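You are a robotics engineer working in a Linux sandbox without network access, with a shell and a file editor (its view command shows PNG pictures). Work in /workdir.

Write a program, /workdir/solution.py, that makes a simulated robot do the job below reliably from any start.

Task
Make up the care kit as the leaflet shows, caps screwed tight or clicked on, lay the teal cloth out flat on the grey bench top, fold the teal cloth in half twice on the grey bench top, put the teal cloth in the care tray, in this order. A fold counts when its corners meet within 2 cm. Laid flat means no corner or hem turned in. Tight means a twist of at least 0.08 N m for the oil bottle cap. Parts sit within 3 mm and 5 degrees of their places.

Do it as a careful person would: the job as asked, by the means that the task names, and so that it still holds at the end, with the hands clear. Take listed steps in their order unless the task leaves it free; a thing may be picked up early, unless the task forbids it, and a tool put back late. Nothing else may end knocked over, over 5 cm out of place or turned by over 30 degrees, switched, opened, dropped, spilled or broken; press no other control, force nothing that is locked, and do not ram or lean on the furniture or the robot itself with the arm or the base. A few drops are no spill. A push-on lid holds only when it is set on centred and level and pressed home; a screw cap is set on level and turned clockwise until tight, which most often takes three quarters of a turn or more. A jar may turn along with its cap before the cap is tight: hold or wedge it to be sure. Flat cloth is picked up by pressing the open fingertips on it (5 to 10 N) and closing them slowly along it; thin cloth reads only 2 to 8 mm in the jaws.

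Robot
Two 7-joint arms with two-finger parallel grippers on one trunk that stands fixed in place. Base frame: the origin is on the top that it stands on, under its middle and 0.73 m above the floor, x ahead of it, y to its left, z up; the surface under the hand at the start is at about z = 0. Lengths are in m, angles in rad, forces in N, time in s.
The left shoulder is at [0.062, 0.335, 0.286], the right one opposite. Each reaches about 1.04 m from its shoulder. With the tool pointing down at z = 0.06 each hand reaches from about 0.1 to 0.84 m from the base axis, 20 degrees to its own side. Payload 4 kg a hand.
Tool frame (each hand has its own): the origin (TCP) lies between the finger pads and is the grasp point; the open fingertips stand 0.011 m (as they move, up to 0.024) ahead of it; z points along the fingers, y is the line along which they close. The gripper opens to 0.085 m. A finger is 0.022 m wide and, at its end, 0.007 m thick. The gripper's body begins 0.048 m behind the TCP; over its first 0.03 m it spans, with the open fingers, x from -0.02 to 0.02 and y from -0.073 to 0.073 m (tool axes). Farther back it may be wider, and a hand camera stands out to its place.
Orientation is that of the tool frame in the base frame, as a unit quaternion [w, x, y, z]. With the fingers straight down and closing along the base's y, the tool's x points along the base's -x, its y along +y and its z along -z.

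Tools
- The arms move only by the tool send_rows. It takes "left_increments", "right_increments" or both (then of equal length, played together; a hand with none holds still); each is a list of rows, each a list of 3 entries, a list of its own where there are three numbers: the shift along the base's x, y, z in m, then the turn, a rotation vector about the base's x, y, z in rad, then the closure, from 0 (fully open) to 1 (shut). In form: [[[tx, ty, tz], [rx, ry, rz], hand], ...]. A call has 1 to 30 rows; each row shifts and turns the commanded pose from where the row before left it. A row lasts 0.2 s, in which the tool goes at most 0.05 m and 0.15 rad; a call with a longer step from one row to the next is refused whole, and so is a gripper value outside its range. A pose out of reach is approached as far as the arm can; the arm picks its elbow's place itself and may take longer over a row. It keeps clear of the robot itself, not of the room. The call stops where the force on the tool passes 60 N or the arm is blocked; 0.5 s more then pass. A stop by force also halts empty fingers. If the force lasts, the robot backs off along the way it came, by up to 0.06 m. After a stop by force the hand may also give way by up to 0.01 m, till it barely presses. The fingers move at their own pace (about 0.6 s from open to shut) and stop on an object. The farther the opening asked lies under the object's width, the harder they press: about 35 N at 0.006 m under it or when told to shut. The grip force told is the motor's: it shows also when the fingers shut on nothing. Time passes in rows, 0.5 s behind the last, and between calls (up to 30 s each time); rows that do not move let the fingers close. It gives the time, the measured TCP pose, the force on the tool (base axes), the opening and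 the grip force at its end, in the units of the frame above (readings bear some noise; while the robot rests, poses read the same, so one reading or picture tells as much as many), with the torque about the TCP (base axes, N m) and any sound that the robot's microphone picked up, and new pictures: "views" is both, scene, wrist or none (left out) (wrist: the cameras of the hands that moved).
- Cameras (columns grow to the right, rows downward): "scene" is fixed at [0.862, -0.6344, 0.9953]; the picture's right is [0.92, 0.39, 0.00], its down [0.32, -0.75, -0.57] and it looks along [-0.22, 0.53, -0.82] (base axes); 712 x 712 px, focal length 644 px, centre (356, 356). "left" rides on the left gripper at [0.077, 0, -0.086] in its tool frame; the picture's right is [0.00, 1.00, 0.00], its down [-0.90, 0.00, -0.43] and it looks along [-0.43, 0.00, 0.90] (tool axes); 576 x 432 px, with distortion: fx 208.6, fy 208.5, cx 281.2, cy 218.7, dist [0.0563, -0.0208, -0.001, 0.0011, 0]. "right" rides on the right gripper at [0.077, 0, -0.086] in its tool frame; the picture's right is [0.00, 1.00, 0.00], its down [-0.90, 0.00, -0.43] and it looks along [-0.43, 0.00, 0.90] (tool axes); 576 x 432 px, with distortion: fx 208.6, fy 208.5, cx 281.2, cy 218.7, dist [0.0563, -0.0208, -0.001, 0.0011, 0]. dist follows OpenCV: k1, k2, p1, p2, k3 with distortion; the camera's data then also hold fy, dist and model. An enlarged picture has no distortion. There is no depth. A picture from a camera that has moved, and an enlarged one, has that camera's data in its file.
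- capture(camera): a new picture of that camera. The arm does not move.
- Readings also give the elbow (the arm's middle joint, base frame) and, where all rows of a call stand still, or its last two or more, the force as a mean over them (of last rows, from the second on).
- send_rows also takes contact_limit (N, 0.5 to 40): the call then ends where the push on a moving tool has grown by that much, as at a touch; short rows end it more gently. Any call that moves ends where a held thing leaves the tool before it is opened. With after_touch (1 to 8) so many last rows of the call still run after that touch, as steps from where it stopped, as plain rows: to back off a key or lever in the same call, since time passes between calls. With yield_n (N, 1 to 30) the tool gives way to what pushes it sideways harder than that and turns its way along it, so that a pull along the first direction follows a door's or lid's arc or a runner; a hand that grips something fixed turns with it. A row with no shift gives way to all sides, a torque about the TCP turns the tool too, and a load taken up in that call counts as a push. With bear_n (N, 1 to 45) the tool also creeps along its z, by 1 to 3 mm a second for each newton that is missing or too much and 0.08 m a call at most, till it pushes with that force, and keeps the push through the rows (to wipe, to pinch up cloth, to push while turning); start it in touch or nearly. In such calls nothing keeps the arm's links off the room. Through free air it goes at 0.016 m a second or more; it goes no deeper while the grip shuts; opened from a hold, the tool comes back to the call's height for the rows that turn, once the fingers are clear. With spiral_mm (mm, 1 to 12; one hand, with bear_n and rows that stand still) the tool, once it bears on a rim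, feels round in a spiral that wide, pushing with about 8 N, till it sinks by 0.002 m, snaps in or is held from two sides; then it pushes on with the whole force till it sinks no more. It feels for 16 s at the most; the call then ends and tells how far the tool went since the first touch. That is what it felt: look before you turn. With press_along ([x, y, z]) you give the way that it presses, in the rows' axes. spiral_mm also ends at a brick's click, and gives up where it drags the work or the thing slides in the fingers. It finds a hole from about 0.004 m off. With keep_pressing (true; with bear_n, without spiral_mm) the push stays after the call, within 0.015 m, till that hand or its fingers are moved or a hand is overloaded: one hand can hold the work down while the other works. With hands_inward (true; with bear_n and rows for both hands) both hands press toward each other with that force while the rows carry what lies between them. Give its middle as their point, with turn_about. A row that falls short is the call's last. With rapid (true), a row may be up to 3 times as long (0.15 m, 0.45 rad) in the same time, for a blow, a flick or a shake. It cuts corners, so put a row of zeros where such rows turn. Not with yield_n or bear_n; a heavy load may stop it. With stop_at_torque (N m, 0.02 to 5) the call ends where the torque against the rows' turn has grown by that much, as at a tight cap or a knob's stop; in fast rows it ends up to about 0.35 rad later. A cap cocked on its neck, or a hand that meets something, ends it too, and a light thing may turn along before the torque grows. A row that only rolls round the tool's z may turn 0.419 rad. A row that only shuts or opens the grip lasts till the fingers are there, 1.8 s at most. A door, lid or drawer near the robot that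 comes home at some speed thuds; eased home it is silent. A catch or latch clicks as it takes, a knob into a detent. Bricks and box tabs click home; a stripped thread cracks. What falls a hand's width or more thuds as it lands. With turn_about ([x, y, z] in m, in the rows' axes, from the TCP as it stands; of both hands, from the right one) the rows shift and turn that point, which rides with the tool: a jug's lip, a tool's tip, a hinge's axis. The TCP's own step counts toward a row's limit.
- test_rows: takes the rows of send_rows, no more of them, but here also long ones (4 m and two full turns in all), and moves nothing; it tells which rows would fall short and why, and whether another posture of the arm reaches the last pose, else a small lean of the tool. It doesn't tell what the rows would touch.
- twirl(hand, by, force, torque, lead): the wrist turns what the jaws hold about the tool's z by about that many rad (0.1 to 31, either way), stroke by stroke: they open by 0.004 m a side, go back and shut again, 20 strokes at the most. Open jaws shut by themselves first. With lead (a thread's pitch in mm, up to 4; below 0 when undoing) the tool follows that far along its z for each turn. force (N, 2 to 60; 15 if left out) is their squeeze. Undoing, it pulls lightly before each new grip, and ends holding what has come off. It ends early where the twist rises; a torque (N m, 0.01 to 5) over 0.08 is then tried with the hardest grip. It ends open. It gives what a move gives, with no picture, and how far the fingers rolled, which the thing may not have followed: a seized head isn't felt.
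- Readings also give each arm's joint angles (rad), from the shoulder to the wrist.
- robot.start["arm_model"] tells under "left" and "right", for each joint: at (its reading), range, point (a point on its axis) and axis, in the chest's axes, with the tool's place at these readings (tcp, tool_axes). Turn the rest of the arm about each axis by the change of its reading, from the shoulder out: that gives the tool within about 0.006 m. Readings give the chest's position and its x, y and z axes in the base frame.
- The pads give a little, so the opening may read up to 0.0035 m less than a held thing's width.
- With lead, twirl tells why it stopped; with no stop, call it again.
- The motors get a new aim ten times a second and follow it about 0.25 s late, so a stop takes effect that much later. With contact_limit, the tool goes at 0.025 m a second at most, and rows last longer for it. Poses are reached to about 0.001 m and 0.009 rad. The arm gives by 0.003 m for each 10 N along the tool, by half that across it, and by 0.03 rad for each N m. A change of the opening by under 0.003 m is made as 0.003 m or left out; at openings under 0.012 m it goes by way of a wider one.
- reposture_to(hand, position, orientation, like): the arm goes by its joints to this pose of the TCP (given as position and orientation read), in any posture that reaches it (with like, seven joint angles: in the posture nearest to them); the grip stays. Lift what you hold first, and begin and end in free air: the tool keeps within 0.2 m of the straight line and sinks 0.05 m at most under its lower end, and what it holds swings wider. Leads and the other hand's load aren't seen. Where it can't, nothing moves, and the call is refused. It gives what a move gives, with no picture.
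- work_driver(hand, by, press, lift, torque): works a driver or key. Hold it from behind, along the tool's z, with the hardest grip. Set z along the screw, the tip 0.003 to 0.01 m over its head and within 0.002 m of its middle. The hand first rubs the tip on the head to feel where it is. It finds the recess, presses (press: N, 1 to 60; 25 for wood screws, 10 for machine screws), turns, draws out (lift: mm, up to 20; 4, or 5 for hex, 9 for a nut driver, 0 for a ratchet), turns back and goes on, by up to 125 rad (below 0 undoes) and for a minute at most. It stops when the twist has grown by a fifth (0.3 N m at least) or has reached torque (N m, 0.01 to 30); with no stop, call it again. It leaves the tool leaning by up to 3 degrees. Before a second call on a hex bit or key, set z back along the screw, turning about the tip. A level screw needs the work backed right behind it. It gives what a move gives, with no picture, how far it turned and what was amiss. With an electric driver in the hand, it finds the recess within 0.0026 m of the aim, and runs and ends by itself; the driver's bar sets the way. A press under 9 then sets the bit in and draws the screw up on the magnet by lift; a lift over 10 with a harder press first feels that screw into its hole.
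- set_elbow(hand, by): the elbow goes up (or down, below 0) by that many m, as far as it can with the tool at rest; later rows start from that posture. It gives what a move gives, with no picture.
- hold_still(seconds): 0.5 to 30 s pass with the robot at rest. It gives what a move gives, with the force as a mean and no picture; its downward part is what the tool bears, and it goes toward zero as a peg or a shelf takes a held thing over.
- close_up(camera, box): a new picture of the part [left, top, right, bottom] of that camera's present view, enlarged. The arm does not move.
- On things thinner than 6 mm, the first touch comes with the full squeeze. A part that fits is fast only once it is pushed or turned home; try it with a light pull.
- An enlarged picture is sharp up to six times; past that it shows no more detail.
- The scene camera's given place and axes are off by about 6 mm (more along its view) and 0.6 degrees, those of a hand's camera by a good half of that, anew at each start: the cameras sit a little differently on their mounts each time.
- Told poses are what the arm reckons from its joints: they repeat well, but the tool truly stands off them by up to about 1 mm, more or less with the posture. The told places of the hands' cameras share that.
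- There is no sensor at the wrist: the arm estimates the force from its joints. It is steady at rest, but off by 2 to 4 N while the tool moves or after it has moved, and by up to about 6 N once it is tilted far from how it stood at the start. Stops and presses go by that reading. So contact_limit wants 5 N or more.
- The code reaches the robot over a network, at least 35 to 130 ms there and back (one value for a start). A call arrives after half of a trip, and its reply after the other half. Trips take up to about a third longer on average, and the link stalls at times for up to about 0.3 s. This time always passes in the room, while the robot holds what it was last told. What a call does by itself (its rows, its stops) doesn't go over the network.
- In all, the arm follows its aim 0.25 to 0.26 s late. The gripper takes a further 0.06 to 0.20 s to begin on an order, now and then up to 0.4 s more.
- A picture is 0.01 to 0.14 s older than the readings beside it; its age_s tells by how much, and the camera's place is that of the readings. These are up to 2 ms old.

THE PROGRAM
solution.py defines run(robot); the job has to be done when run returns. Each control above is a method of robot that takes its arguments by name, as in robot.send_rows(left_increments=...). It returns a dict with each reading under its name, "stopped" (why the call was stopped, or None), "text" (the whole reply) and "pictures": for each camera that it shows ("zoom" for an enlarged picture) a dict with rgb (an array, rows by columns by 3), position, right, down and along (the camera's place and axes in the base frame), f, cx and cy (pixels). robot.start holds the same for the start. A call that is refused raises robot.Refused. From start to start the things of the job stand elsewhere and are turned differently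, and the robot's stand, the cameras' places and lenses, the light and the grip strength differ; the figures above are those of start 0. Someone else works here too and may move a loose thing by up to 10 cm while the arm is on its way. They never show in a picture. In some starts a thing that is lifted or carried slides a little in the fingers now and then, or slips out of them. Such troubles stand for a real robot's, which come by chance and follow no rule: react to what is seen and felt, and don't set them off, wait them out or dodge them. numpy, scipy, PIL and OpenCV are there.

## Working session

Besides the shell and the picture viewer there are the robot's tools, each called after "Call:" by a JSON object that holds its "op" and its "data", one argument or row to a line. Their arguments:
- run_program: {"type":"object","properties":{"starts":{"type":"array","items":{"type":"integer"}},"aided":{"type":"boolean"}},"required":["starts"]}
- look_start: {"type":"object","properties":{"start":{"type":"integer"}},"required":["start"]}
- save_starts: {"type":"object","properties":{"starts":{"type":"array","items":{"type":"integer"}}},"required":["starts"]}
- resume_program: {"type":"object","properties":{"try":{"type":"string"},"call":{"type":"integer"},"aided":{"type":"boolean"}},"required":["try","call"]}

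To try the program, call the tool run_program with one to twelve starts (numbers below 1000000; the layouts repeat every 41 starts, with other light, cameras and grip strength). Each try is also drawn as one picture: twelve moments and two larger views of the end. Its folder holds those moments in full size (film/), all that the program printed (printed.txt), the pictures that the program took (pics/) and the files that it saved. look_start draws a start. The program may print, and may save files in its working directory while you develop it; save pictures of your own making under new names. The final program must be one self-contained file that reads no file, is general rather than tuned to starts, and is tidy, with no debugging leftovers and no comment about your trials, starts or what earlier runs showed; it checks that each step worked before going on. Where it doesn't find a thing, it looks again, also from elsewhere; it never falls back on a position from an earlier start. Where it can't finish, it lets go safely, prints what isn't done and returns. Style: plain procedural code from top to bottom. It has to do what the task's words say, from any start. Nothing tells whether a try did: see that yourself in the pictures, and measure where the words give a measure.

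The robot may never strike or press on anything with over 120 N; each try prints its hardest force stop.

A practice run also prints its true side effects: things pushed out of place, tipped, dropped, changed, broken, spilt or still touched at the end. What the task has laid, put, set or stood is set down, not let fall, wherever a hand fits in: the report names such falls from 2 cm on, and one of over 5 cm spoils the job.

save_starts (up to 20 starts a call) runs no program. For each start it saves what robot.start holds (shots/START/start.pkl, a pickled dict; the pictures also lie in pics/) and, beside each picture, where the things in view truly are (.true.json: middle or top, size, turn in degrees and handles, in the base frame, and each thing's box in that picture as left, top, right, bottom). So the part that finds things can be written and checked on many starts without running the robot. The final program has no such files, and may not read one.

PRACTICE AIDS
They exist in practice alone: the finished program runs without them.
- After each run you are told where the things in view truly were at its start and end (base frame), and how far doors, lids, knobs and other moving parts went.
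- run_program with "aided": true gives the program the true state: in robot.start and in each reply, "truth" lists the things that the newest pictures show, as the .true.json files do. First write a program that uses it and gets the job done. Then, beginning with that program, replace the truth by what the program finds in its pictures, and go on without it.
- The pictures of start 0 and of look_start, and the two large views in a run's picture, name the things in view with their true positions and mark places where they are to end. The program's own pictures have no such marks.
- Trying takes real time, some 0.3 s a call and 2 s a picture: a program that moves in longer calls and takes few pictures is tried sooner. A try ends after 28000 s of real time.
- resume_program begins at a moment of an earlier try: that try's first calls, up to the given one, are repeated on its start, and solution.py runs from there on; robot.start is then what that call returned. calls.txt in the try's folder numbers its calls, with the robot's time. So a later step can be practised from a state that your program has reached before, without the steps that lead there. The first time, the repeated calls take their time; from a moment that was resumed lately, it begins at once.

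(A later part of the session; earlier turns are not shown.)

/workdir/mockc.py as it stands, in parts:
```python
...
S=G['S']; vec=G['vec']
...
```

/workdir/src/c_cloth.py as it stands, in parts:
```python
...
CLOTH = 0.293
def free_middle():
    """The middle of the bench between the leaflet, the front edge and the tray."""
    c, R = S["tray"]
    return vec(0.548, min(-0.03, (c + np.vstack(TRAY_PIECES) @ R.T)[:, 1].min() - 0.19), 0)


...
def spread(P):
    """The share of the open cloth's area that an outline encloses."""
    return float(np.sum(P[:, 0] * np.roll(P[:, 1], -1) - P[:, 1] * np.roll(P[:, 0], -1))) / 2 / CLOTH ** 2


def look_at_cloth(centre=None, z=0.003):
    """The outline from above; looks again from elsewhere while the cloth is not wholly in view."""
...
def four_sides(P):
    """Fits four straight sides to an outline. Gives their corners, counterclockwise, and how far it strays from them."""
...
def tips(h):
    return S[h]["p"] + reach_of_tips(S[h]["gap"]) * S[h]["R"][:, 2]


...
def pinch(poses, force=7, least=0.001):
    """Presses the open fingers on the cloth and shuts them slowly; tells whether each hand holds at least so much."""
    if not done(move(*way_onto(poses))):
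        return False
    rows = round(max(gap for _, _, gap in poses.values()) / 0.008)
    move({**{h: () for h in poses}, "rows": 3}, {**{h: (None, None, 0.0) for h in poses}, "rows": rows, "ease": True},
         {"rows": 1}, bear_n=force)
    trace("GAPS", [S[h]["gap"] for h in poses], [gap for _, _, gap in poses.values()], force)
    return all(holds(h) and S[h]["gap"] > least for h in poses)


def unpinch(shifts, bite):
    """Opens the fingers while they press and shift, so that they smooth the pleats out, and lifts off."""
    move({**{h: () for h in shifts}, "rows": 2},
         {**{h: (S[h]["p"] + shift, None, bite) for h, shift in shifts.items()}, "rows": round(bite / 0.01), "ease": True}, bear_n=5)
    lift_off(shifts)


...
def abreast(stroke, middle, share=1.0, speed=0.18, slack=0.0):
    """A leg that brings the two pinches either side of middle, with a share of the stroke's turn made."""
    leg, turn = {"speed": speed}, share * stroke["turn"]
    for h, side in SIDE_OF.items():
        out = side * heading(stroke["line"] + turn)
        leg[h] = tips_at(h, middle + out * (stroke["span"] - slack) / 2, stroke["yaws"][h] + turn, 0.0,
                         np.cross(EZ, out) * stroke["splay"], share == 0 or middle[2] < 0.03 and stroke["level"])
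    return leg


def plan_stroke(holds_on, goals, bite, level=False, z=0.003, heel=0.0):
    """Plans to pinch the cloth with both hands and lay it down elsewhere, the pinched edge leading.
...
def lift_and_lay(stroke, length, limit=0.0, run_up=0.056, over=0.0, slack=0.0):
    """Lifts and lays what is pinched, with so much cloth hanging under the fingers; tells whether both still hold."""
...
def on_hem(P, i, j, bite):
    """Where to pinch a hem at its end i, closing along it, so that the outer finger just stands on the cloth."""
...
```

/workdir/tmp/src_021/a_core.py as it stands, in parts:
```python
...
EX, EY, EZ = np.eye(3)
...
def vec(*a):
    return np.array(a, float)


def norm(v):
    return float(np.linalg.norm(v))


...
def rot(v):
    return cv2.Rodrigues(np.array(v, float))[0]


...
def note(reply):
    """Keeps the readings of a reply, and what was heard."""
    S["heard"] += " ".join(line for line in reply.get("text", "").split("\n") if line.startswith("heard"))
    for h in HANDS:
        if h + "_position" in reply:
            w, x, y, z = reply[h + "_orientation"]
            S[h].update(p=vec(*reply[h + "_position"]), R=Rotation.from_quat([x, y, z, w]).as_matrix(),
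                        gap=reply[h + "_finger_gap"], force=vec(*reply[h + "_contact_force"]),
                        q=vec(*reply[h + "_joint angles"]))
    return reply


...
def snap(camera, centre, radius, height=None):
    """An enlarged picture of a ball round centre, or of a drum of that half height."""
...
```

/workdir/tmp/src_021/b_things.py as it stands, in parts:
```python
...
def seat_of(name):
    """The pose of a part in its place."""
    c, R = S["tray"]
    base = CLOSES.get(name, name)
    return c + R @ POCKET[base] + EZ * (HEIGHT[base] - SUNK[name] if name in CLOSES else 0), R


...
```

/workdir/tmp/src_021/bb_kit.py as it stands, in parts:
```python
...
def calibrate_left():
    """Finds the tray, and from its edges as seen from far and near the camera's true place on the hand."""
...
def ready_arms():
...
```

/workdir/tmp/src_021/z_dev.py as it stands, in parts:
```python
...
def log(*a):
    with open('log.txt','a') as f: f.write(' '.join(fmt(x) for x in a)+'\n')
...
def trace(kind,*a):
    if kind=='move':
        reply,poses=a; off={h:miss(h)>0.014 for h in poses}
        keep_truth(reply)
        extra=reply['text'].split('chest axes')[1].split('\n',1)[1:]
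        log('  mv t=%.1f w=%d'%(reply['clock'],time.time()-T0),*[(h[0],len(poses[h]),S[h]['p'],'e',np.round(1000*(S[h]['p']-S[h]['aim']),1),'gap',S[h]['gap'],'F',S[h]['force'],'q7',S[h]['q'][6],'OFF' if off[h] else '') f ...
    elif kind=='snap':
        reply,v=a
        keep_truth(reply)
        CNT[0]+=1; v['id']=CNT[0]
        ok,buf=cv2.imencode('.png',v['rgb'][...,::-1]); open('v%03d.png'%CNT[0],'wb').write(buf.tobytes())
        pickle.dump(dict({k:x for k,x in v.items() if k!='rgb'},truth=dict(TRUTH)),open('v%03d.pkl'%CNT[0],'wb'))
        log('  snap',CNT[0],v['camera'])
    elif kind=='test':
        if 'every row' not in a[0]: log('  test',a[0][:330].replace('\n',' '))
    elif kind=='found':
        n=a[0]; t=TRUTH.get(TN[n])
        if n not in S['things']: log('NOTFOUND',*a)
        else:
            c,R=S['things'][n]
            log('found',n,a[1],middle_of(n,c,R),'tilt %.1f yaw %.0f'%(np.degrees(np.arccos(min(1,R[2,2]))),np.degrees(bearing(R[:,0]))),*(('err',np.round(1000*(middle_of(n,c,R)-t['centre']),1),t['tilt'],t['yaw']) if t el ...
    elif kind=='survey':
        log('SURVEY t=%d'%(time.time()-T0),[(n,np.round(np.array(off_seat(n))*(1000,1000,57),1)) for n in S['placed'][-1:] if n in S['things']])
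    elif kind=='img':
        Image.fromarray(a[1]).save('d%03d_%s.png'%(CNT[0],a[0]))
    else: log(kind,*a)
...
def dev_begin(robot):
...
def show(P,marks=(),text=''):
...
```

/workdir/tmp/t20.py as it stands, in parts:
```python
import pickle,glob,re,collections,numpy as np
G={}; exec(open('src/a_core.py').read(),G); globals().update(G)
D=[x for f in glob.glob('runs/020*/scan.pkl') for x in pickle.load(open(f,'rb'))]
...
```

View /workdir/tmp/m.png

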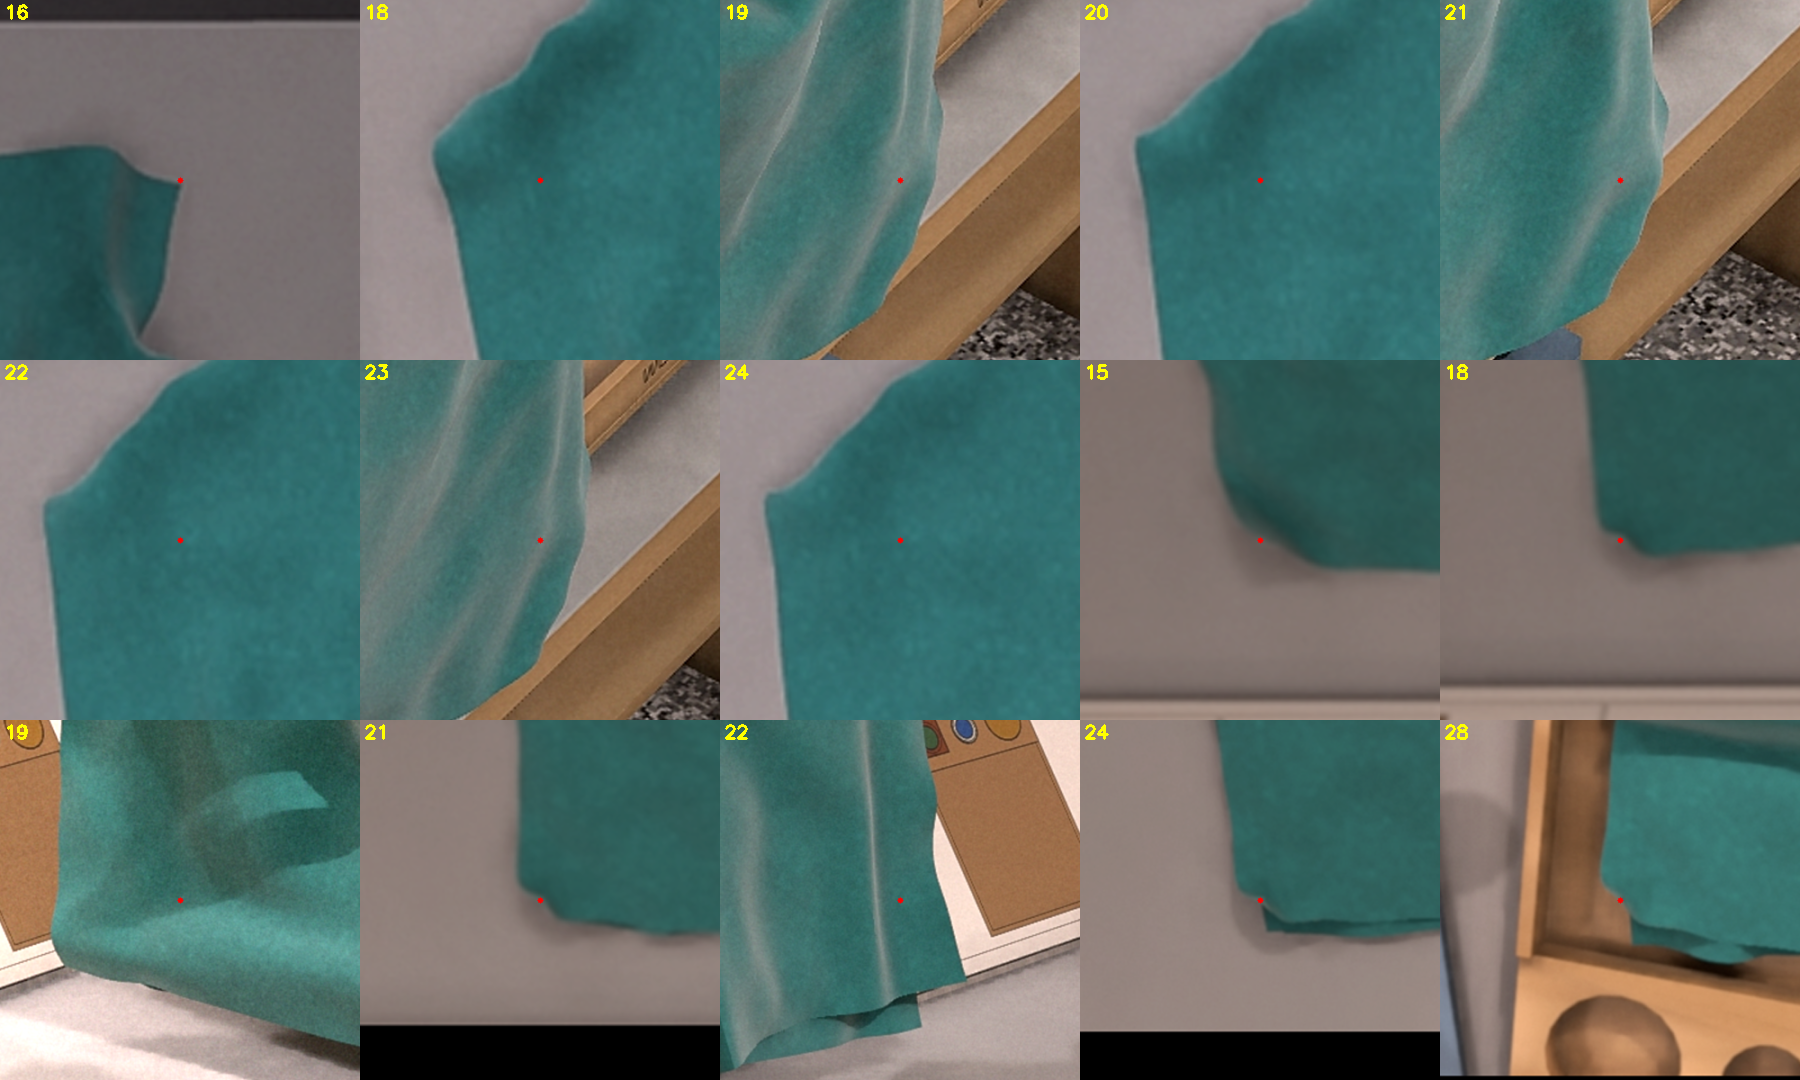

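```bash
cd /workdir && cat src/bb_kit.py; cat build.sh; sed -n 1,200p runs/022_start6/calls.txt | awk 'NR>60' | cut -c1-70 | tr '\n' '|' | cut -c1-3500
```

```text
# ---------------------------------------------------------------- keeping clear

LOW = {OIL: 0.056, SOAP: 0.046, TIN: 0.0205, OIL_CAP: 0.003, SOAP_CAP: 0.004, LID: 0.0025}
BITE_OF = {OIL: 0.012, SOAP: 0.012, TIN: 0.007, OIL_CAP: 0.007, SOAP_CAP: 0.007, LID: 0.006}
BEARS_AT = {OIL: 0.006, SOAP: 0.006, TIN: 0.006, OIL_CAP: 0.0085, SOAP_CAP: 0.005, LID: 0.005}


def hand_points(gap):
    """Points on the fingers, the gripper's body, its camera and the wrist, in the tool's frame."""
    tip, half = reach_of_tips(gap), gap / 2
    fingers = [(x, s * (half + y), tip - back)
               for back, wide, thick in ((0, 0.011, 0.007), (0.012, 0.011, 0.012), (0.024, 0.011, 0.014), (0.036, 0.014, 0.024),
                                         (0.048, 0.02, 0.034))
               for x in (-wide, 0, wide) for y in (0, thick) for s in (-1, 1)]
    body = [(x, y, z) for x in (-0.02, 0.02) for y in np.linspace(-0.073, 0.073, 9) for z in (-0.048, -0.075)]
    camera = block((55, 80, 102), (-17, 17), (-73, -110)), block((50, 78), (-48, -16, 16, 48), (-130, -170))
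    wrist = rings((-80, 43), (-130, 47), (-190, 48), (-250, 48), (-320, 60))[::4]
    return np.vstack([fingers, body, *camera, wrist])


def off_box(points, c, R, low, high):
    q = (points - c) @ R
    out = np.maximum(vec(*low) - q, q - vec(*high))
    return np.linalg.norm(np.maximum(out, 0), axis=-1) + np.minimum(out.max(-1), 0)


def room(points, but=()):
    """The least distance from these points to anything that stands on the bench or beside it."""
    level = np.eye(3)
    boxes = [(0 * EZ, level, (0, 0.4, 0), (0.367, 0.77, 0.062)), (0 * EZ, level, (0, 0.42, 0), (0.345, 0.75, 0.13)),
             (vec(0.358, 0, 0), rot(-0.63 * EY), (-0.1, -0.11, 0), (0, 0.38, 0.34)),
             (0 * EZ, level, (0.69, 0.65, 0.28), (0.9, 0.9, 0.34))]
    if "board" in S and "board" not in but:
        boxes.append((*S["board"], (-0.125, -0.065, 0), (0.125, 0.065, 0.008)))
    if "tray" not in but:
        boxes += [(*S["tray"], low / 1000, high / 1000) for low, high in (
            (vec(-99, 59, 0), vec(99, 135, 24.4)), (vec(-99, -135, 0), vec(99, 59, 6)), (vec(-99, -135, 0), vec(-93, 59, 30)),
            (vec(93, -135, 0), vec(99, 59, 30)), (vec(-99, -135, 0), vec(99, -129, 30)))]
    gaps = [off_box(points, *box).min() for box in boxes] + [points[..., 2].min() + 0.004 * ("bench" in but)]
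    for name, (c, R) in S["things"].items():
        if name not in but:
            q, r = (points - c) @ R, RADIUS[name]
            if name != OIL:
                q = np.stack([np.hypot(q[..., 0], q[..., 1]), 0 * q[..., 0], q[..., 2]], -1)
            gaps.append(off_box(q, 0 * EZ, level, (-r, -r, 0), (r, r, HEIGHT[name])).min())
    return min(gaps)


def strain(h, p, R):
    """0 for a pose that is easy to reach, 1 at the edge of the reach."""
    span = arm_span(h, p, R)
    return max(0, (span - 0.66) / 0.055, (0.36 - span) / 0.07) ** 2


def travel(p, R, gap=None):
    """Takes the left hand to a pose by the lowest way that passes clear, going round things while it carries a part."""
    start, R0, load = S["left"]["aim"], S["left"]["aim_R"], S["held"]
    points, stops = hand_points(max(S["left"]["gap"], gap or 0)), []
    if load:
        points = np.vstack([points, S["grip"][0] + np.vstack(PIECES[load])[::3] @ S["grip"][1].T])
        stops = [c + far * heading(a) for c, far in ((p, 0.08), ((start + p) / 2, 0.09)) for a in np.arange(8) * np.pi / 4]
        stops = [q for q in stops if 0.41 < q[0] < 0.68 and (in_compartment(q) or S["tray"][0][1] < q[1] < 0.66)]
    turning, ways = 0.3 * roll_along("left", [(p, R)])[1][0], []
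    for z, stop, turn_at in itertools.product(np.arange(min(start[2], p[2]), 0.33, 0.012), [p] + stops, (1, 3)):
        high = max(z, p[2])
        corners = np.array([start, at(start, max(z, start[2])), at(stop, high if stop is p else z), at(stop, high), at(p, high), p])
        lengths = np.linalg.norm(np.diff(corners, axis=0), axis=1)
        lengths[turn_at] = max(lengths[turn_at], turning)
        ways.append((lengths @ (corners[1:, 2] + corners[:-1, 2]), corners[1:], [R0] * turn_at + [R] * (5 - turn_at)))
    for _, corners, axes in sorted(ways, key=lambda way: way[0]):
        legs = [{"left": (q, leaned("left", q, A) if q[2] > p[2] else A, gap), "speed": 0.18} for q, A in zip(corners, axes)]
        swept = rows_for(legs[:1] + [dict(leg, speed=0.08) for leg in legs[1:4]])["left"][len(rows_for(legs[:1])["left"]) - 1:]
        if room(np.array([q + points @ A.T for q, A, _ in swept]), [load]) > 0.011:
            break
    trace("WAY", corners[:4])
    return done(move(*[part for leg in legs for part in (leg, {})][:-1]))


# ---------------------------------------------------------------- looking for the parts

def look_round(h, centre, stations, radius):
    """Pictures of a spot from places round it, taken in the order that suits the wrist."""
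    if abs(wrap(yaw_of(S[h]["R"]) - stations[-1][3])) < abs(wrap(yaw_of(S[h]["R"]) - stations[0][3])):
        stations = stations[::-1]
    views = []
    if S[h]["p"][2] < 0.2:
        go(h, at(S[h]["p"], 0.22), down(yaw_of(S[h]["R"])) if S[h]["p"][2] > 0.12 else None)
    for x, y, z, yaw in stations:
        p = hand_for_eye(h, centre + vec(x, y, z), down(yaw))
        go(h, p, leaned(h, p, down(yaw)), None if S["held"] else OPEN)
        views.append(snap(h, centre, radius, 0.0))
    return views


def look_over_goods(shift):
    stations = ((-0.1, 0, 0.4, 0), (-0.02, 0.15, 0.4, -np.pi / 2), (0.07, 0, 0.4, -np.pi), (-0.02, -0.16, 0.4, -1.5 * np.pi))
    return look_round("left", GOODS + shift * EY, stations, 0.28)


def calibrate_left():
    """Finds the tray, and from its edges as seen from far and near the camera's true place on the hand."""
    for shift in (0, -0.16, 0.08):
        views = look_over_goods(shift)
        set_white(views)
        if find_tray(views, np.zeros(6)):
            near = [(*(0.04 * heading(yaw))[:2], 0.22, yaw) for yaw in (-0.25 * np.pi, -0.75 * np.pi, -1.25 * np.pi)]
            views += look_round("left", S["tray"][0], near, 0.18)
            if keep_tray(*fit_tray(*S["tray"], views, S["left"]["mount"])):
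                return
    raise Failed("the tray was not found")


def off_seat(name):
    """How far a part is beside its place, how far above it, and how far it leans."""
    c, R = S["things"][name]
    off = middle_of(name, c, R) - middle_of(name, *seat_of(name))
    return norm(off[:2]), off[2], np.arccos(min(R[2, 2], 1))


def is_home(name):
    beside, above, lean = off_seat(name)
    return beside < 0.003 and abs(above) < 0.002 and lean < 0.08 + 0.06 * (name in CLOSES)


def survey():
    """Finds the tray, the board and the parts anew, and looks again from elsewhere while something is missing."""
    missing = ["tray"]
    for shift in (0, 0.08, -0.16, -0.4):
        views = look_over_goods(shift)
        if "tray" in missing:
            if not find_tray(views):
                continue
            board = rectangle(views, "board", 0.008)
            if board:
                S["board"] = board[0], rot(EZ * board[1])
            missing = [name for name in (LID, OIL_CAP, SOAP_CAP, OIL, TIN, SOAP) if name != S["held"]]
        for name in missing:
            capped = any(CLOSES.get(cap) == name and off_seat(cap)[0] < 0.015 for cap in S["things"])
            if not (capped and name in S["placed"]):
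                find_part(name, views)
        missing = [name for name in missing if name not in S["things"]]
        if not missing:
            break
    trace("survey")
    if missing:
        raise Failed("not found: " + ", ".join(missing))
    S["placed"] = [name for name in S["placed"] if is_home(name)]


def follow(name):
    """Looks whether a loose part is still where it was, and takes its place anew from close by."""
    c, R = S["things"][name]
    v = snap("left", middle_of(name, c, R), 0.5 * np.hypot(HEIGHT[name], 2 * RADIUS[name]) + 0.012)
    upright = R[2, 2] > 0.9999
    loose = (0.004, 0.004, 1e-4, 1e-3, 1e-3, 0.1) if upright else (0.001, 0.001, 0.001, 0.01, 0.01, 0.02)
    c1, R1, merit = fit_part(name, c, R, [v], (0.004, 0.003, 0.002, 0.001, 0.001), loose)
    trace("FOLLOW", name, merit, 1000 * (c1 - c), np.degrees(rotvec(R1 @ R.T)))
    S["things"][name] = c1, R1
    return merit > 0.7


# ---------------------------------------------------------------- making up the kit

def grasp_on(name, side, lean, low, short):
    """The tool's pose in a part's own frame."""
    R = down(side, lean)
    hold = low + BITE_OF[name] * np.cos(lean) + 0.011 * abs(np.sin(lean))
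    bite = BITE_OF[name]
    if abs(lean) > 1:
        hold, bite = (low - 0.008 if name in (OIL, SOAP) else HEIGHT[name] / 2), 0.007
    return hold * EZ - (reach_of_tips(2 * RADIUS[name]) - bite + short) * R[:, 2], R


def tool_for(c, R):
    """The tool's pose that brings the part in the hand to the pose c, R."""
    axes = R @ S["grip"][1].T
    return c - axes @ S["grip"][0], axes


def ways_to_set(name, grasp, aside, before=()):
    """Poses for a part held in this grasp, on its seat or aside in the tray's compartment, the easiest first."""
    points, ways = grasp[0] + hand_points(2 * RADIUS[name] + 0.008) @ grasp[1].T, []
    stance = np.eye(3)
    if aside and grasp[1][2, 2] > -0.6:
        up = -unit(grasp[1][:, 2] * (1, 1, 0))
        stance = np.array([-EZ, np.cross(up, -EZ), up])
    for yaw in np.arange(0, 2 * np.pi, np.pi / 2 if name == OIL and not aside else np.pi / 12):
        c, R = seat_of(name)[0], S["tray"][1] @ rot(EZ * yaw) @ stance
        if aside:
            c = S["tray"][0] + S["tray"][1] @ vec(0, -0.04, 0.006) - at(R[:, 2], 0) * HEIGHT[name] / 2
            c = c + EZ * RADIUS[name] * (R[2, 2] < 0.5)
        p, axes = c + R @ grasp[0], R @ grasp[1]
        clear = room(c + points @ R.T, (name, "tray", CLOSES.get(name)))
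        most, turns = roll_along("left", [*before, (p, axes)])
        cost = 3 * strain("left", p + 0.035 * EZ, axes) + 300 * max(0, 0.012 - clear) + 0.06 * sum(turns) + 2 * max(0, most - 2.6)
        if aside:
            cost += 2 + (R[2, 2] < 0.5) * (5 + 3 * strain("left", c + 0.04 * (EZ + R[:, 2]), frame(-R[:, 2] - EZ, np.cross(R[:, 2], EZ))))
        elif name in CLOSES:
            cost += 0.5 * (axes[:, 1] @ S["tray"][1][:, 0]) ** 2 + 20 * max(0, 0.9 + axes[2, 2])
        else:
            cost += 0.9 * min(1, 3 * abs(np.sin(yaw) if name == OIL else wrap(yaw)))
        ways.append((cost, c, R))
    return sorted(ways, key=lambda way: way[0])


def ways_to_take(name):
    """Grasps that keep clear of all else, each with its cost and the opening to come in with."""
    c, R = S["things"][name]
    width, ways = 2 * RADIUS[name], []
    mine = [name, CLOSES.get(name)] if off_seat(name)[0] < 0.02 else [name]
    sides = np.arange(4) * np.pi / 2 if name == OIL else bearing(np.cross(R[2], EZ)) + np.arange(24) * np.pi / 12
    lows = (LOW[name], LOW[name] - 0.02) if name in (OIL, SOAP) else (LOW[name],)
    leans = np.radians([0, 12, -12, 24, -24, 36, -36, 48, -48, 90, -90, 132, -132])
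    for lean, side, low in itertools.product(leans, sides, lows):
        axes = R @ down(side, lean)
        tilt = np.arccos(min(-axes[2, 2], 1))
        if tilt > 0.96 or (low < LOW[name] and abs(lean) < 0.8):
            continue
        for short, slack in ((0, 0.02), (0, 0.009), (0.003, 0.02), (0.003, 0.009)):
            grasp = grasp_on(name, side, lean, low, short)
            p = c + R @ grasp[0]
            points = p + np.vstack([hand_points(width + slack), hand_points(width)[:60]]) @ axes.T
            clear = min(room(points, (*mine, "bench", "board")), room(points - 0.04 * axes[:, 2], mine), room(points, mine) + 0.004)
            if clear > 0.001:
                cost = min(lean ** 2 + 1.2 * abs(lean), 1.7) + 0.7 * tilt ** 2 + 0.7 * axes[2, 1] ** 2 + 150 * short + 20 * (LOW[name] - low)
                cost += 3 * strain("left", p - 0.06 * axes[:, 2], axes) + 500 * max(0, 0.006 - clear) + 20 * max(0, 0.02 - clear)
                ways.append((cost + 20 * (0.02 - slack), grasp, width + slack))
            if clear > 0.005:
                break
    return sorted(ways, key=lambda way: way[0])


def plan_grasp(name):
    """The grasp and opening that suit both taking a part and setting it down; and whether it has to go aside first."""
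    c, R = S["things"][name]
    plans = []
    for cost, grasp, gap in ways_to_take(name):
        if len(plans) > 8 and cost > min(plan[0] for plan in plans):
            break
        pose = c + R @ grasp[0], R @ grasp[1]
        for aside in (False, True) if grasp[1][2, 2] < -0.6 else (True,):
            futile = aside and in_compartment(c) and abs(R[2, 2] - (grasp[1][2, 2] < -0.6)) < 0.05
            plans.append((cost + 4 * futile + ways_to_set(name, grasp, aside, [pose])[0][0], grasp, gap, aside, pose))
    for cost, grasp, gap, aside, (p, axes) in sorted(plans, key=lambda plan: plan[0])[:8]:
        if reachable({"left": (p - 0.06 * axes[:, 2], axes)}, {"left": (p,)}):
            trace("PLAN", name, cost, np.degrees(np.arccos(-grasp[1][2, 2])), gap, aside, axes[:, 2], np.degrees(yaw_of(axes)))
            return grasp, gap, aside
    raise Failed("there is no way to take the " + name)


def holding(name):
    return abs(S["left"]["gap"] - 2 * RADIUS[name] + 0.002) < 0.005


def let_go(name, by=0.075):
    """Opens the left hand a little and draws it back along its fingers."""
    go("left", gap=2 * RADIUS[name] + 0.01)
    go("left", S["left"]["p"] - by * S["left"]["R"][:, 2], speed=0.15)
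    S["held"] = None


def take(name, grasp, gap):
    depth = ((np.vstack(PIECES[name]) - grasp[0]) @ -grasp[1][:, 2]).max()
    for back in (depth + 0.085, depth + 0.04, 0):
        c, R = S["things"][name]
        axes = R @ grasp[1]
        p = c + R @ grasp[0] - back * axes[:, 2]
        if back > depth + 0.05:
            arrived = travel(p, leaned("left", p, axes), gap)
        else:
            arrived = done(go("left", p, axes, speed=0.15 if back else 0.1))
        if not arrived or (back and not follow(name)):
            go("left", S["left"]["p"] - 0.05 * S["left"]["R"][:, 2])
            return False
    go("left", gap=0.0)
    trace("GRIP", name, S["left"]["gap"], S["left"]["force"])
    if not holding(name):
        let_go(name)
        return False
    p, axes = S["left"]["p"], S["left"]["R"]
    own = frame(axes.T @ R[:, 2] * (1, 0, 1), grasp[1][1])
    height = (p - c) @ R[:, 2]
    S["grip"] = axes.T @ (c + R[:, 2] * height - p) * (1, 0, 1) - own[:, 2] * height, own
    S["held"] = name
    del S["things"][name]
    return True


def in_hand():
    return S["left"]["p"] + S["left"]["R"] @ S["grip"][0], S["left"]["R"] @ S["grip"][1]


def check_grip(name):
    """Looks how the part sits in the fingers; only a clear slide is let change more than its sideways place."""
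    c, R = in_hand()
    v = snap("left", middle_of(name, c, R), 0.5 * np.hypot(HEIGHT[name], 2 * RADIUS[name]) + 0.012)
    across = abs(R.T @ S["left"]["R"][:, 1]) * (1, 1, 0)
    fine = (0.003, 0.002, 0.001, 0.0007)
    near = fit_part(name, c, R, [v], (0.004, *fine), (0.003, 0.003, 0.0003, 1e-5, 1e-5, 0.005))
    loose = (*(0.008 - 0.006 * across), *(0.005 + 0.15 * across))
    free = max((fit_part(name, c - drop * EZ, R, [v], (0.006, 0.004, *fine), loose) for drop in (0, 0.006, 0.012)), key=lambda t: t[2])
    shift = norm(middle_of(name, *free[:2]) - middle_of(name, *near[:2]))
    tilt = HEIGHT[name] * norm(free[1][:, 2] - R[:, 2])
    slid = free[2] > near[2] + 0.2 and max(shift, tilt) > 0.003
    trace("INHAND", name, near[2], 1000 * (near[0] - c), free[2], 1000 * (free[0] - c), np.degrees(rotvec(free[1] @ R.T)), slid)
    c, R, _ = free if slid else near
    trace("img", "hand", drawn(v, name, c, R))
    S["grip"] = S["left"]["R"].T @ (c - S["left"]["p"]), S["left"]["R"].T @ R


def steer(c, R):
    """Brings the part in the hand to a pose, making up for what the arm falls short by."""
    p, axes = tool_for(c, R)
    left = S["left"]
    go("left", left["aim"] + p - left["p"], axes @ left["R"].T @ left["aim_R"], speed=0.1)


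def best_way(name, aside):
    return ways_to_set(name, (-S["grip"][1].T @ S["grip"][0], S["grip"][1].T), aside)[0][1:]


def set_aside(name):
    """Sets the part in the hand down in the tray's compartment, from where it can be taken anew."""
    c, R = best_way(name, True)
    if travel(*tool_for(c + 0.035 * EZ, R)):
        go("left", S["left"]["aim"] - 0.045 * EZ, contact_limit=6)
    S["things"][name] = in_hand()
    let_go(name)


def push_down(force, rows=8, **options):
    """Pushes straight down with a force for a while, and eases off again."""
    move({"left": (), "rows": rows}, bear_n=force, press_along=[0, 0, -1], **options)
    go("left", S["left"]["p"] + EZ * 0.00025 * max(S["left"]["force"][2], 0))
    resync("left")


def clicked():
    return "snap" in S["heard"] or "click" in S["heard"]


def set_in(name):
    """Carries the part in the hand to its place and lowers it till it bears; tells whether it went in."""
    own = S["tray"][1].T @ best_way(name, False)[1]
    depth = SUNK.get(name, RIM - 0.006)

    def above(height):
        return seat_of(name)[0] + EZ * (depth + height), S["tray"][1] @ own

    def went_in():
        trace("DEPTH", name, 1000 * (in_hand()[0] - seat_of(name)[0]))
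        return in_hand()[0][2] - seat_of(name)[0][2] < BEARS_AT[name] or clicked()

    if not travel(*tool_for(*above(0.018))) or not holding(name):
        return False
    check_grip(name)
    S["things"][name] = in_hand()
    v = snap("left", at(seat_of(name)[0], RIM), 0.11, 0.0)
    old=S["tray"][0]
    seen = keep_tray(*fit(tray_edges, *S["tray"], [v], (0.004, 0.003, 0.002, 0.001, 0.0007), (0.005, 0.005, 0.0003, 1e-4, 1e-4, 0.03)))
    trace("MOVED", 1000*(S["tray"][0]-old))
    del S["things"][name]
    if not seen:
        survey()
        return False
    for height in (0.005, 0.003):
        steer(*above(height))
    trace("AIM", 1000 * (in_hand()[0] - above(height)[0]), np.degrees(rotvec(in_hand()[1] @ above(0)[1].T)))
    S["heard"] = ""
    go("left", S["left"]["aim"] - EZ * (depth + 0.006), contact_limit=8)
    if holding(name) and not went_in():
        push_down(10, 2, spiral_mm=2.5)
    if holding(name) and not went_in():
        go("left", S["left"]["p"] + 0.02 * EZ, speed=0.1)
        return False
    return holding(name)


def press_home(name):
    """Presses a cap that sits on its container home with the shut fingertips."""
    top = seat_of(name)[0] + EZ * (HEIGHT[name] + reach_of_tips(0))
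    if not travel(top + 0.015 * EZ, down(yaw_of(S["left"]["R"])), 0.0):
        return False
    S["heard"] = ""
    go("left", top - 0.004 * EZ, contact_limit=6)
    for force in (20, 36):
        if not clicked():
            push_down(force)
    height = S["left"]["p"][2] - top[2]
    trace("PRESS", name, clicked(), 1000 * height)
    go("left", S["left"]["p"] + 0.04 * EZ)
    return clicked() or height < 0.001


def screw_tight():
    """Takes the oil bottle's cap from straight above and turns it till the twist rises."""
    cap = middle_of(OIL_CAP, *S["things"][OIL_CAP])
    p = cap + EZ * (grasp_on(OIL_CAP, 0, 0, LOW[OIL_CAP], 0)[0][2] - HEIGHT[OIL_CAP] / 2)
    R, gap = down(yaw_of(S["left"]["R"])), 2 * RADIUS[OIL_CAP] + 0.01
    if norm(S["left"]["p"] - p) > 0.03 and not travel(p + 0.04 * EZ, R, gap):
        return False
    go("left", p, R, gap, speed=0.1)
    to_go = 2 * np.pi * off_seat(OIL_CAP)[1] / 0.003
    for by in (float(np.clip(to_go, 1.5, 11.5)), 1.5, 1.5, 1.5, 1.5, 1.5):
        reply = note(S["robot"].twirl(hand="left", by=by, force=20, torque=0.13, lead=3))
        resync("left")
        S["left"]["grip"] = closure(S["left"]["gap"])
        trace("TWIRL", reply["fingers rolled"], reply["stopped"], S["left"]["p"])
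        if reply["stopped"]:
            break
    let_go(OIL_CAP)
    return "twist" in (reply["stopped"] or "")


def put_in_place(name):
    """One go at a part; tells whether it felt as it should."""
    beside, above, lean = off_seat(name)
    if name in CLOSES and beside < 0.003 and above < BEARS_AT[name] and lean < 0.14:
        return screw_tight() if name == OIL_CAP else press_home(name)
    grasp, gap, aside = plan_grasp(name)
    if not take(name, grasp, gap):
        return False
    if aside or not any(holding(name) and set_in(name) for _ in range(3)):
        set_aside(name) if holding(name) else let_go(name)
        return False
    S["things"][name] = in_hand()
    if name == OIL_CAP:
        S["things"][name] = at(seat_of(name)[0], min(in_hand()[0][2], seat_of(name)[0][2] + 0.006)), seat_of(name)[1]
        go("left", gap=2 * RADIUS[name] + 0.01)
        return screw_tight()
    if name in CLOSES and not clicked():
        push_down(17)
    let_go(name)
    return name not in CLOSES or clicked() or press_home(name)


def ready_arms():
    move({h: (at(S[h]["p"], 0.33), None, OPEN) for h in HANDS}, {"right": (vec(0.45, -0.22, 0.33), down(-np.pi / 2))})
    if abs(S["left"]["q"][0] - 0.5) > 0.8 or S["left"]["q"][6] > 0:
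        x, y, z, w = Rotation.from_matrix(down(-np.pi)).as_quat()
        note(S["robot"].reposture_to(hand="left", position=[0.5, 0.42, 0.33], orientation=[w, x, y, z],
                                     like=[0.4, 0.4, 0.5, 1.5, -0.2, 1.3, 0.3]))
        resync("left")


def make_kit():
    """Stands the containers in their pockets and closes them; each part counts once it is both felt and seen home."""
    calibrate_left()
    for _ in range(24):
        survey()
        todo = [name for name in (TIN, OIL, SOAP, OIL_CAP, SOAP_CAP, LID) if name not in S["placed"]]
        if not todo:
            return
        if put_in_place(todo[0]):
            S["placed"].append(todo[0])
    raise Failed("not in place: " + ", ".join(todo))
#!/bin/bash
cd /workdir; cat src/*.py "$@" > solution.py; python3 -c "import ast;ast.parse(open('solution.py').read())"; wc -l solution.py; date
61 144.2 s send_rows|62 148.8 s send_rows|63 149.6 s send_rows|64 152.2 s send_rows|65 152.3 s close_up|66 155.8 s send_rows|67 157.6 s send_rows|68 159.4 s send_rows|69 162.8 s send_rows|70 162.9 s close_up|71 163.2 s test_rows|72 168.2 s send_rows|73 169.8 s send_rows|74 171.5 s send_rows|75 172.3 s send_rows|76 177.2 s send_rows|77 177.3 s close_up|78 177.6 s test_rows|79 177.7 s test_rows|80 177.8 s test_rows|81 177.9 s test_rows|82 178.1 s test_rows|83 184.3 s send_rows|84 189.1 s send_rows|85 192.5 s send_rows|86 193.3 s send_rows|87 195.5 s send_rows|88 195.6 s close_up|89 198.2 s send_rows|90 200.2 s send_rows|91 202.6 s send_rows|92 208.7 s send_rows|93 208.8 s close_up|94 209.0 s close_up|95 209.1 s test_rows|96 213.2 s send_rows|97 222.2 s send_rows|98 224.7 s send_rows|99 225.5 s send_rows|100 227.7 s send_rows|101 227.8 s close_up|102 230.4 s send_rows|103 232.7 s send_rows|104 235.1 s send_rows|105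 238.8 s send_rows|106 238.9 s close_up|107 239.1 s close_up|108 239.2 s test_rows|109 243.2 s send_rows|110 244.0 s send_rows|111 252.4 s send_rows|112 252.5 s close_up|113 254.1 s send_rows|114 257.8 s send_rows|115 263.8 s send_rows|116 265.4 s send_rows|117 267.0 s send_rows|118 270.4 s send_rows|119 270.5 s close_up|
```

```bash
cd /workdir && cp -r src tmp/src_022 && python3 - <<'E'
import re
p='src/c_cloth.py'; s=open(p).read()
s=s.replace('{**{h: (None, None, 0.0) for h in poses}, "rows": rows, "ease": True}','{**{h: (None, None, S.get("hold", 0.0)) for h in poses}, "rows": rows, "ease": True}')
s=s.replace('stroke["yaws"][h] + turn, 0.0,','stroke["yaws"][h] + turn, S.get("hold", 0.0),')
s=s.replace('[gap for _, _, gap in poses.values()], force)','[S[h]["squeeze"] for h in poses], [gap for _, _, gap in poses.values()], force)')
open(p,'w').write(s)
p='src/a_core.py'; s=open(p).read()
s=s.replace('q=vec(*reply[h + "_joint angles"]))','q=vec(*reply[h + "_joint angles"]), squeeze=reply[h + "_grip_force"])')
open(p,'w').write(s)
p='src/z_dev.py'; s=open(p).read()
s=s.replace("'gap',S[h]['gap'],","'gap',S[h]['gap'],S[h]['squeeze'],")
s+='''
def run_no():
    import re
    m=re.findall(r'(\\d\\d\\d)_',os.getcwd()); return int(m[-1]) if m else -1
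'''
open(p,'w').write(s)
E
cat > exp/c9.py <<'E'
def run(robot):
    dev_begin(robot); log('CWD',os.getcwd(),time.strftime('%H:%M:%S',time.gmtime()),run_no(),os.listdir('.'))
    n=run_no(); S['sid']=n
    if n<0: n=int(time.time()*1000)
    S['hold']=(0.004,0.003,0.002)[n%3]; log('HOLD',S['hold'])
    ready_arms(); calibrate_left()
    S['things']={n:seat_of(n) for n in NAMES}
    m=free_middle(); way=EX
    for k in range(3):
        P=look_at_cloth(); way=-way
        K=four_sides(P)[0]; c=np.argmax((K+np.roll(K,1,0))@way)
        i,j=[int(np.argmin(np.linalg.norm(P-q,axis=1))) for q in (K[c-1],K[c])]
        bite=0.04; grips=[on_hem(P,i,j,bite),on_hem(P,j,i,bite)]
        stroke=plan_stroke([(*zip(*grips),way)],[(way,m+0.133*way+0.004*EZ)],bite,True)
        show(P,[p for p,_ in grips],'g%.3f'%S['hold'])
        if not stroke: continue
        pinch(stroke['poses']); snap('left',tips('left'),0.04)
        limit=CLOTH-0.019-2*bite
        stroke['span']=max(0.155,min(stroke['span']-0.6*bite,limit))
        lift_and_lay(stroke,0.262,limit,slack=0.01)
        unpinch({h: rot(EZ * stroke["turn"]) @ d * (bite / 2 + 0.007) for h, d in stroke["closings"].items()}, bite)
        if k==0 and spread(look_at_cloth())<0.6: break
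    show(look_at_cloth(),[],'end'); log('END',time.strftime('%H:%M:%S',time.gmtime()))
E
./build.sh exp/c9.py; cat mockc.py | head -60
```

```text
1731 solution.py
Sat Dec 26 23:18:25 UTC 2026
import sys,os,glob,numpy as np,time
from mock import *
src=open('/workdir/solution.py').read()
os.makedirs('tmp/mock',exist_ok=True); os.system('rm -f tmp/mock/*'); os.chdir('tmp/mock')
G={}; exec(compile(src,'solution.py','exec'),G)
S=G['S']; vec=G['vec']
pics=[f for f in sorted(glob.glob('/workdir/runs/013_start9/v*.pkl')) if pickle.load(open(f,'rb'))['camera']!='scene']
robot=Mock(9,pics); G['dev_begin'](robot)
S['tray']=(vec(0.54,0.29,0),G['rot'](vec(0,0,float(sys.argv[1]) if len(sys.argv)>1 else 1.6)))
S['things']={n:G['seat_of'](n) for n in G['NAMES']}
S['left']['white']=np.array([120,120,120.])
v=G['snap']('left',vec(.5,0,0),.3,0.0); G['set_white']([v]); robot.k=0
S['tries']=6; S['sid']=int(sys.argv[2])
t=time.time()
try: G['open_cloth']()
except G['Failed'] as e: print(e)
def rect(c,a,b,yaw):
    K=[c+G['rot'](vec(0,0,yaw))@vec(x*a/2,y*b/2,0) for x,y in((1,1),(-1,1),(-1,-1),(1,-1))]
    return np.vstack([np.linspace(p,q,int(np.linalg.norm(q-p)*1000),endpoint=False) for p,q in zip(K,K[1:]+K[:1])])
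m=G['free_middle'](); EX,EY,EZ=np.eye(3); heading=G['heading']
P=rect(m,.293,.293,0.05); G['smooth_out'](P)
print(G['fold'](P,[(heading(a),m+0.03*EY+0.058*heading(a)+0.007*EZ) for a in (np.pi/2+0.1,-np.pi/2+0.1,np.pi/2-0.1,-np.pi/2-0.1)],[(.04,7)],.001))
P=rect(m+.03*EY,.293,.148,0.05)
way=EX*np.sign(-S['tray'][1][:,1]@vec(1,0.3,0))
print(G['fold'](P,[(way,m+0.03*EY+0.058*way+0.01*EZ)],[(.084,7)],.001))
P=rect(m+.03*EY,.148,.148,0.05)
print(G['stow'](P,way,0),G['stow'](P,way,1)); print(time.time()-t)
```

Call:
{"op": "resume_program", "data": {
  "try": "022_start6",
  "call": 77,
  "aided": true
}}

```text
start 6: the program ran to its end; ended at 293 s after 58 calls; force stops 0; side effects: none; picture: runs/023_start6/film.png
truly, at the start (base frame, m): care tray middle [0.565, 0.266, 0.015], turned 81.0 degrees; beeswax tin middle [0.698, 0.479, 0.026], turned 78.0 degrees; wood soap bottle middle [0.566, 0.442, 0.054], turned -159.0 degrees; worktop oil bottle middle [0.401, 0.467, 0.054], turned -12.0 degrees; oil bottle cap middle [0.466, 0.534, 0.017], turned 45.0 degrees; soap bottle cap middle [0.526, 0.544, 0.018], turned -31.0 degrees; beeswax tin lid middle [0.633, 0.587, 0.011], turned 16.0 degrees; teal cloth middle [0.567, 0.026, 0.016], its own corners [[0.6, -0.09, 0.003], [0.59, 0.004, 0.001], [0.478, 0.131, 0.001], [0.566, -0.004, 0.04]], 21% lying open; grey bench top top [0.34, 0.113, 0.0], turned 90.0 degrees; care tray top [0.6, 0.26, 0.006], turned 81.0 degrees; worktop care leaflet middle [0.26, 0.112, 0.133], turned 90.0 degrees; care goods board middle [0.56, 0.5, 0.004], turned 90.0 degrees; beige shorts middle [0.216, 0.555, 0.037], its own corners (two of the hem, then the upper outer ends) [[0.226, 0.606, 0.005], [0.106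, 0.599, 0.005], [0.093, 0.49, 0.009], [0.243, 0.465, 0.007]], the middle of its top edge [0.138, 0.537, 0.005], 19% lying open; clothes tub middle [0.204, 0.561, 0.03], turned 180.0 degrees; laser bracket middle [0.76, 0.723, 0.311], slid to -0.0 (shut 0.0, open 0.16)
truly, at the end (base frame, m): care tray middle [0.565, 0.266, 0.015], turned 81.0 degrees; beeswax tin middle [0.698, 0.479, 0.026], turned 78.0 degrees; wood soap bottle middle [0.566, 0.442, 0.054], turned -159.0 degrees; worktop oil bottle middle [0.401, 0.467, 0.054], turned -12.0 degrees; oil bottle cap middle [0.466, 0.534, 0.017], turned 45.0 degrees; soap bottle cap middle [0.526, 0.544, 0.018], turned -31.0 degrees; beeswax tin lid middle [0.633, 0.587, 0.011], turned 16.0 degrees; teal cloth middle [0.544, -0.043, 0.002], its own corners [[0.399, -0.19, 0.001], [0.685, -0.181, 0.008], [0.688, 0.108, 0.001], [0.397, 0.094, 0.006]], 96% lying open; grey bench top top [0.34, 0.113, 0.0], turned 90.0 degrees; care tray top [0.6, 0.26, 0.006], turned 81.0 degrees; worktop care leaflet middle [0.26, 0.112, 0.133], turned 90.0 degrees
truly, parts that move: laser bracket slides from 0 (shut) to 160 (open) mm: -0 at the start, -0 to -0 on the way, -0 at the end; laser pole crank turns from 0 (shut) to 2880 (open) degrees: -0 at the start, -0 to -0 on the way, -0 at the end
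```

Call:
{"op": "resume_program", "data": {
  "try": "022_start6",
  "call": 77,
  "aided": true
}}

```text
start 6: the program ran to its end; ended at 243 s after 45 calls; force stops 0; side effects: none; picture: runs/024_start6/film.png
truly, at the start (base frame, m): care tray middle [0.565, 0.266, 0.015], turned 81.0 degrees; beeswax tin middle [0.698, 0.479, 0.026], turned 78.0 degrees; wood soap bottle middle [0.566, 0.442, 0.054], turned -159.0 degrees; worktop oil bottle middle [0.401, 0.467, 0.054], turned -12.0 degrees; oil bottle cap middle [0.466, 0.534, 0.017], turned 45.0 degrees; soap bottle cap middle [0.526, 0.544, 0.018], turned -31.0 degrees; beeswax tin lid middle [0.633, 0.587, 0.011], turned 16.0 degrees; teal cloth middle [0.567, 0.026, 0.016], its own corners [[0.6, -0.09, 0.003], [0.59, 0.004, 0.001], [0.478, 0.131, 0.001], [0.566, -0.004, 0.04]], 21% lying open; grey bench top top [0.34, 0.113, 0.0], turned 90.0 degrees; care tray top [0.6, 0.26, 0.006], turned 81.0 degrees; worktop care leaflet middle [0.26, 0.112, 0.133], turned 90.0 degrees; care goods board middle [0.56, 0.5, 0.004], turned 90.0 degrees; beige shorts middle [0.216, 0.555, 0.037], its own corners (two of the hem, then the upper outer ends) [[0.226, 0.606, 0.005], [0.106, 0.599, 0.005], [0.093, 0.49, 0.009], [0.243, 0.465, 0.007]], the middle of its top edge [0.138, 0.537, 0.005], 19% lying open; clothes tub middle [0.204, 0.561, 0.03], turned 180.0 degrees; laser bracket middle [0.76, 0.723, 0.311], slid to -0.0 (shut 0.0, open 0.16)
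truly, at the end (base frame, m): care tray middle [0.565, 0.266, 0.015], turned 81.0 degrees; beeswax tin middle [0.698, 0.479, 0.026], turned 78.0 degrees; wood soap bottle middle [0.566, 0.442, 0.054], turned -159.0 degrees; worktop oil bottle middle [0.401, 0.467, 0.054], turned -12.0 degrees; oil bottle cap middle [0.466, 0.534, 0.017], turned 45.0 degrees; soap bottle cap middle [0.526, 0.544, 0.018], turned -31.0 degrees; beeswax tin lid middle [0.633, 0.587, 0.011], turned 16.0 degrees; teal cloth middle [0.407, -0.133, 0.021], its own corners [[0.358, -0.152, 0.001], [0.465, -0.171, 0.001], [0.481, -0.119, 0.001], [0.417, -0.204, 0.001]], 19% lying open; grey bench top top [0.34, 0.113, 0.0], turned 90.0 degrees; care tray top [0.6, 0.26, 0.006], turned 81.0 degrees; worktop care leaflet middle [0.26, 0.112, 0.133], turned 90.0 degrees
truly, parts that move: laser bracket slides from 0 (shut) to 160 (open) mm: -0 at the start, -0 to -0 on the way, -0 at the end; laser pole crank turns from 0 (shut) to 2880 (open) degrees: -0 at the start, -0 to -0 on the way, -0 at the end
```

Call:
{"op": "resume_program", "data": {
  "try": "022_start6",
  "call": 77,
  "aided": true
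}}

```text
start 6: the program ran to its end; ended at 277 s after 58 calls; force stops 0; side effects: none; picture: runs/025_start6/film.png
truly, at the start (base frame, m): care tray middle [0.565, 0.266, 0.015], turned 81.0 degrees; beeswax tin middle [0.698, 0.479, 0.026], turned 78.0 degrees; wood soap bottle middle [0.566, 0.442, 0.054], turned -159.0 degrees; worktop oil bottle middle [0.401, 0.467, 0.054], turned -12.0 degrees; oil bottle cap middle [0.466, 0.534, 0.017], turned 45.0 degrees; soap bottle cap middle [0.526, 0.544, 0.018], turned -31.0 degrees; beeswax tin lid middle [0.633, 0.587, 0.011], turned 16.0 degrees; teal cloth middle [0.567, 0.026, 0.016], its own corners [[0.6, -0.09, 0.003], [0.59, 0.004, 0.001], [0.478, 0.131, 0.001], [0.566, -0.004, 0.04]], 21% lying open; grey bench top top [0.34, 0.113, 0.0], turned 90.0 degrees; care tray top [0.6, 0.26, 0.006], turned 81.0 degrees; worktop care leaflet middle [0.26, 0.112, 0.133], turned 90.0 degrees; care goods board middle [0.56, 0.5, 0.004], turned 90.0 degrees; beige shorts middle [0.216, 0.555, 0.037], its own corners (two of the hem, then the upper outer ends) [[0.226, 0.606, 0.005], [0.106, 0.599, 0.005], [0.093, 0.49, 0.009], [0.243, 0.465, 0.007]], the middle of its top edge [0.138, 0.537, 0.005], 19% lying open; clothes tub middle [0.204, 0.561, 0.03], turned 180.0 degrees; laser bracket middle [0.76, 0.723, 0.311], slid to -0.0 (shut 0.0, open 0.16)
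truly, at the end (base frame, m): care tray middle [0.565, 0.266, 0.015], turned 81.0 degrees; beeswax tin middle [0.698, 0.479, 0.026], turned 78.0 degrees; wood soap bottle middle [0.566, 0.442, 0.054], turned -159.0 degrees; worktop oil bottle middle [0.401, 0.467, 0.054], turned -12.0 degrees; oil bottle cap middle [0.466, 0.534, 0.017], turned 45.0 degrees; soap bottle cap middle [0.526, 0.544, 0.018], turned -31.0 degrees; beeswax tin lid middle [0.633, 0.587, 0.011], turned 16.0 degrees; teal cloth middle [0.545, -0.041, 0.003], its own corners [[0.401, -0.191, 0.002], [0.692, -0.177, 0.004], [0.677, 0.112, 0.001], [0.403, 0.103, 0.006]], 93% lying open; grey bench top top [0.34, 0.113, 0.0], turned 90.0 degrees; care tray top [0.6, 0.26, 0.006], turned 81.0 degrees; worktop care leaflet middle [0.26, 0.112, 0.133], turned 90.0 degrees
truly, parts that move: laser bracket slides from 0 (shut) to 160 (open) mm: -0 at the start, -0 to -0 on the way, -0 at the end; laser pole crank turns from 0 (shut) to 2880 (open) degrees: -0 at the start, -0 to -0 on the way, -0 at the end
```

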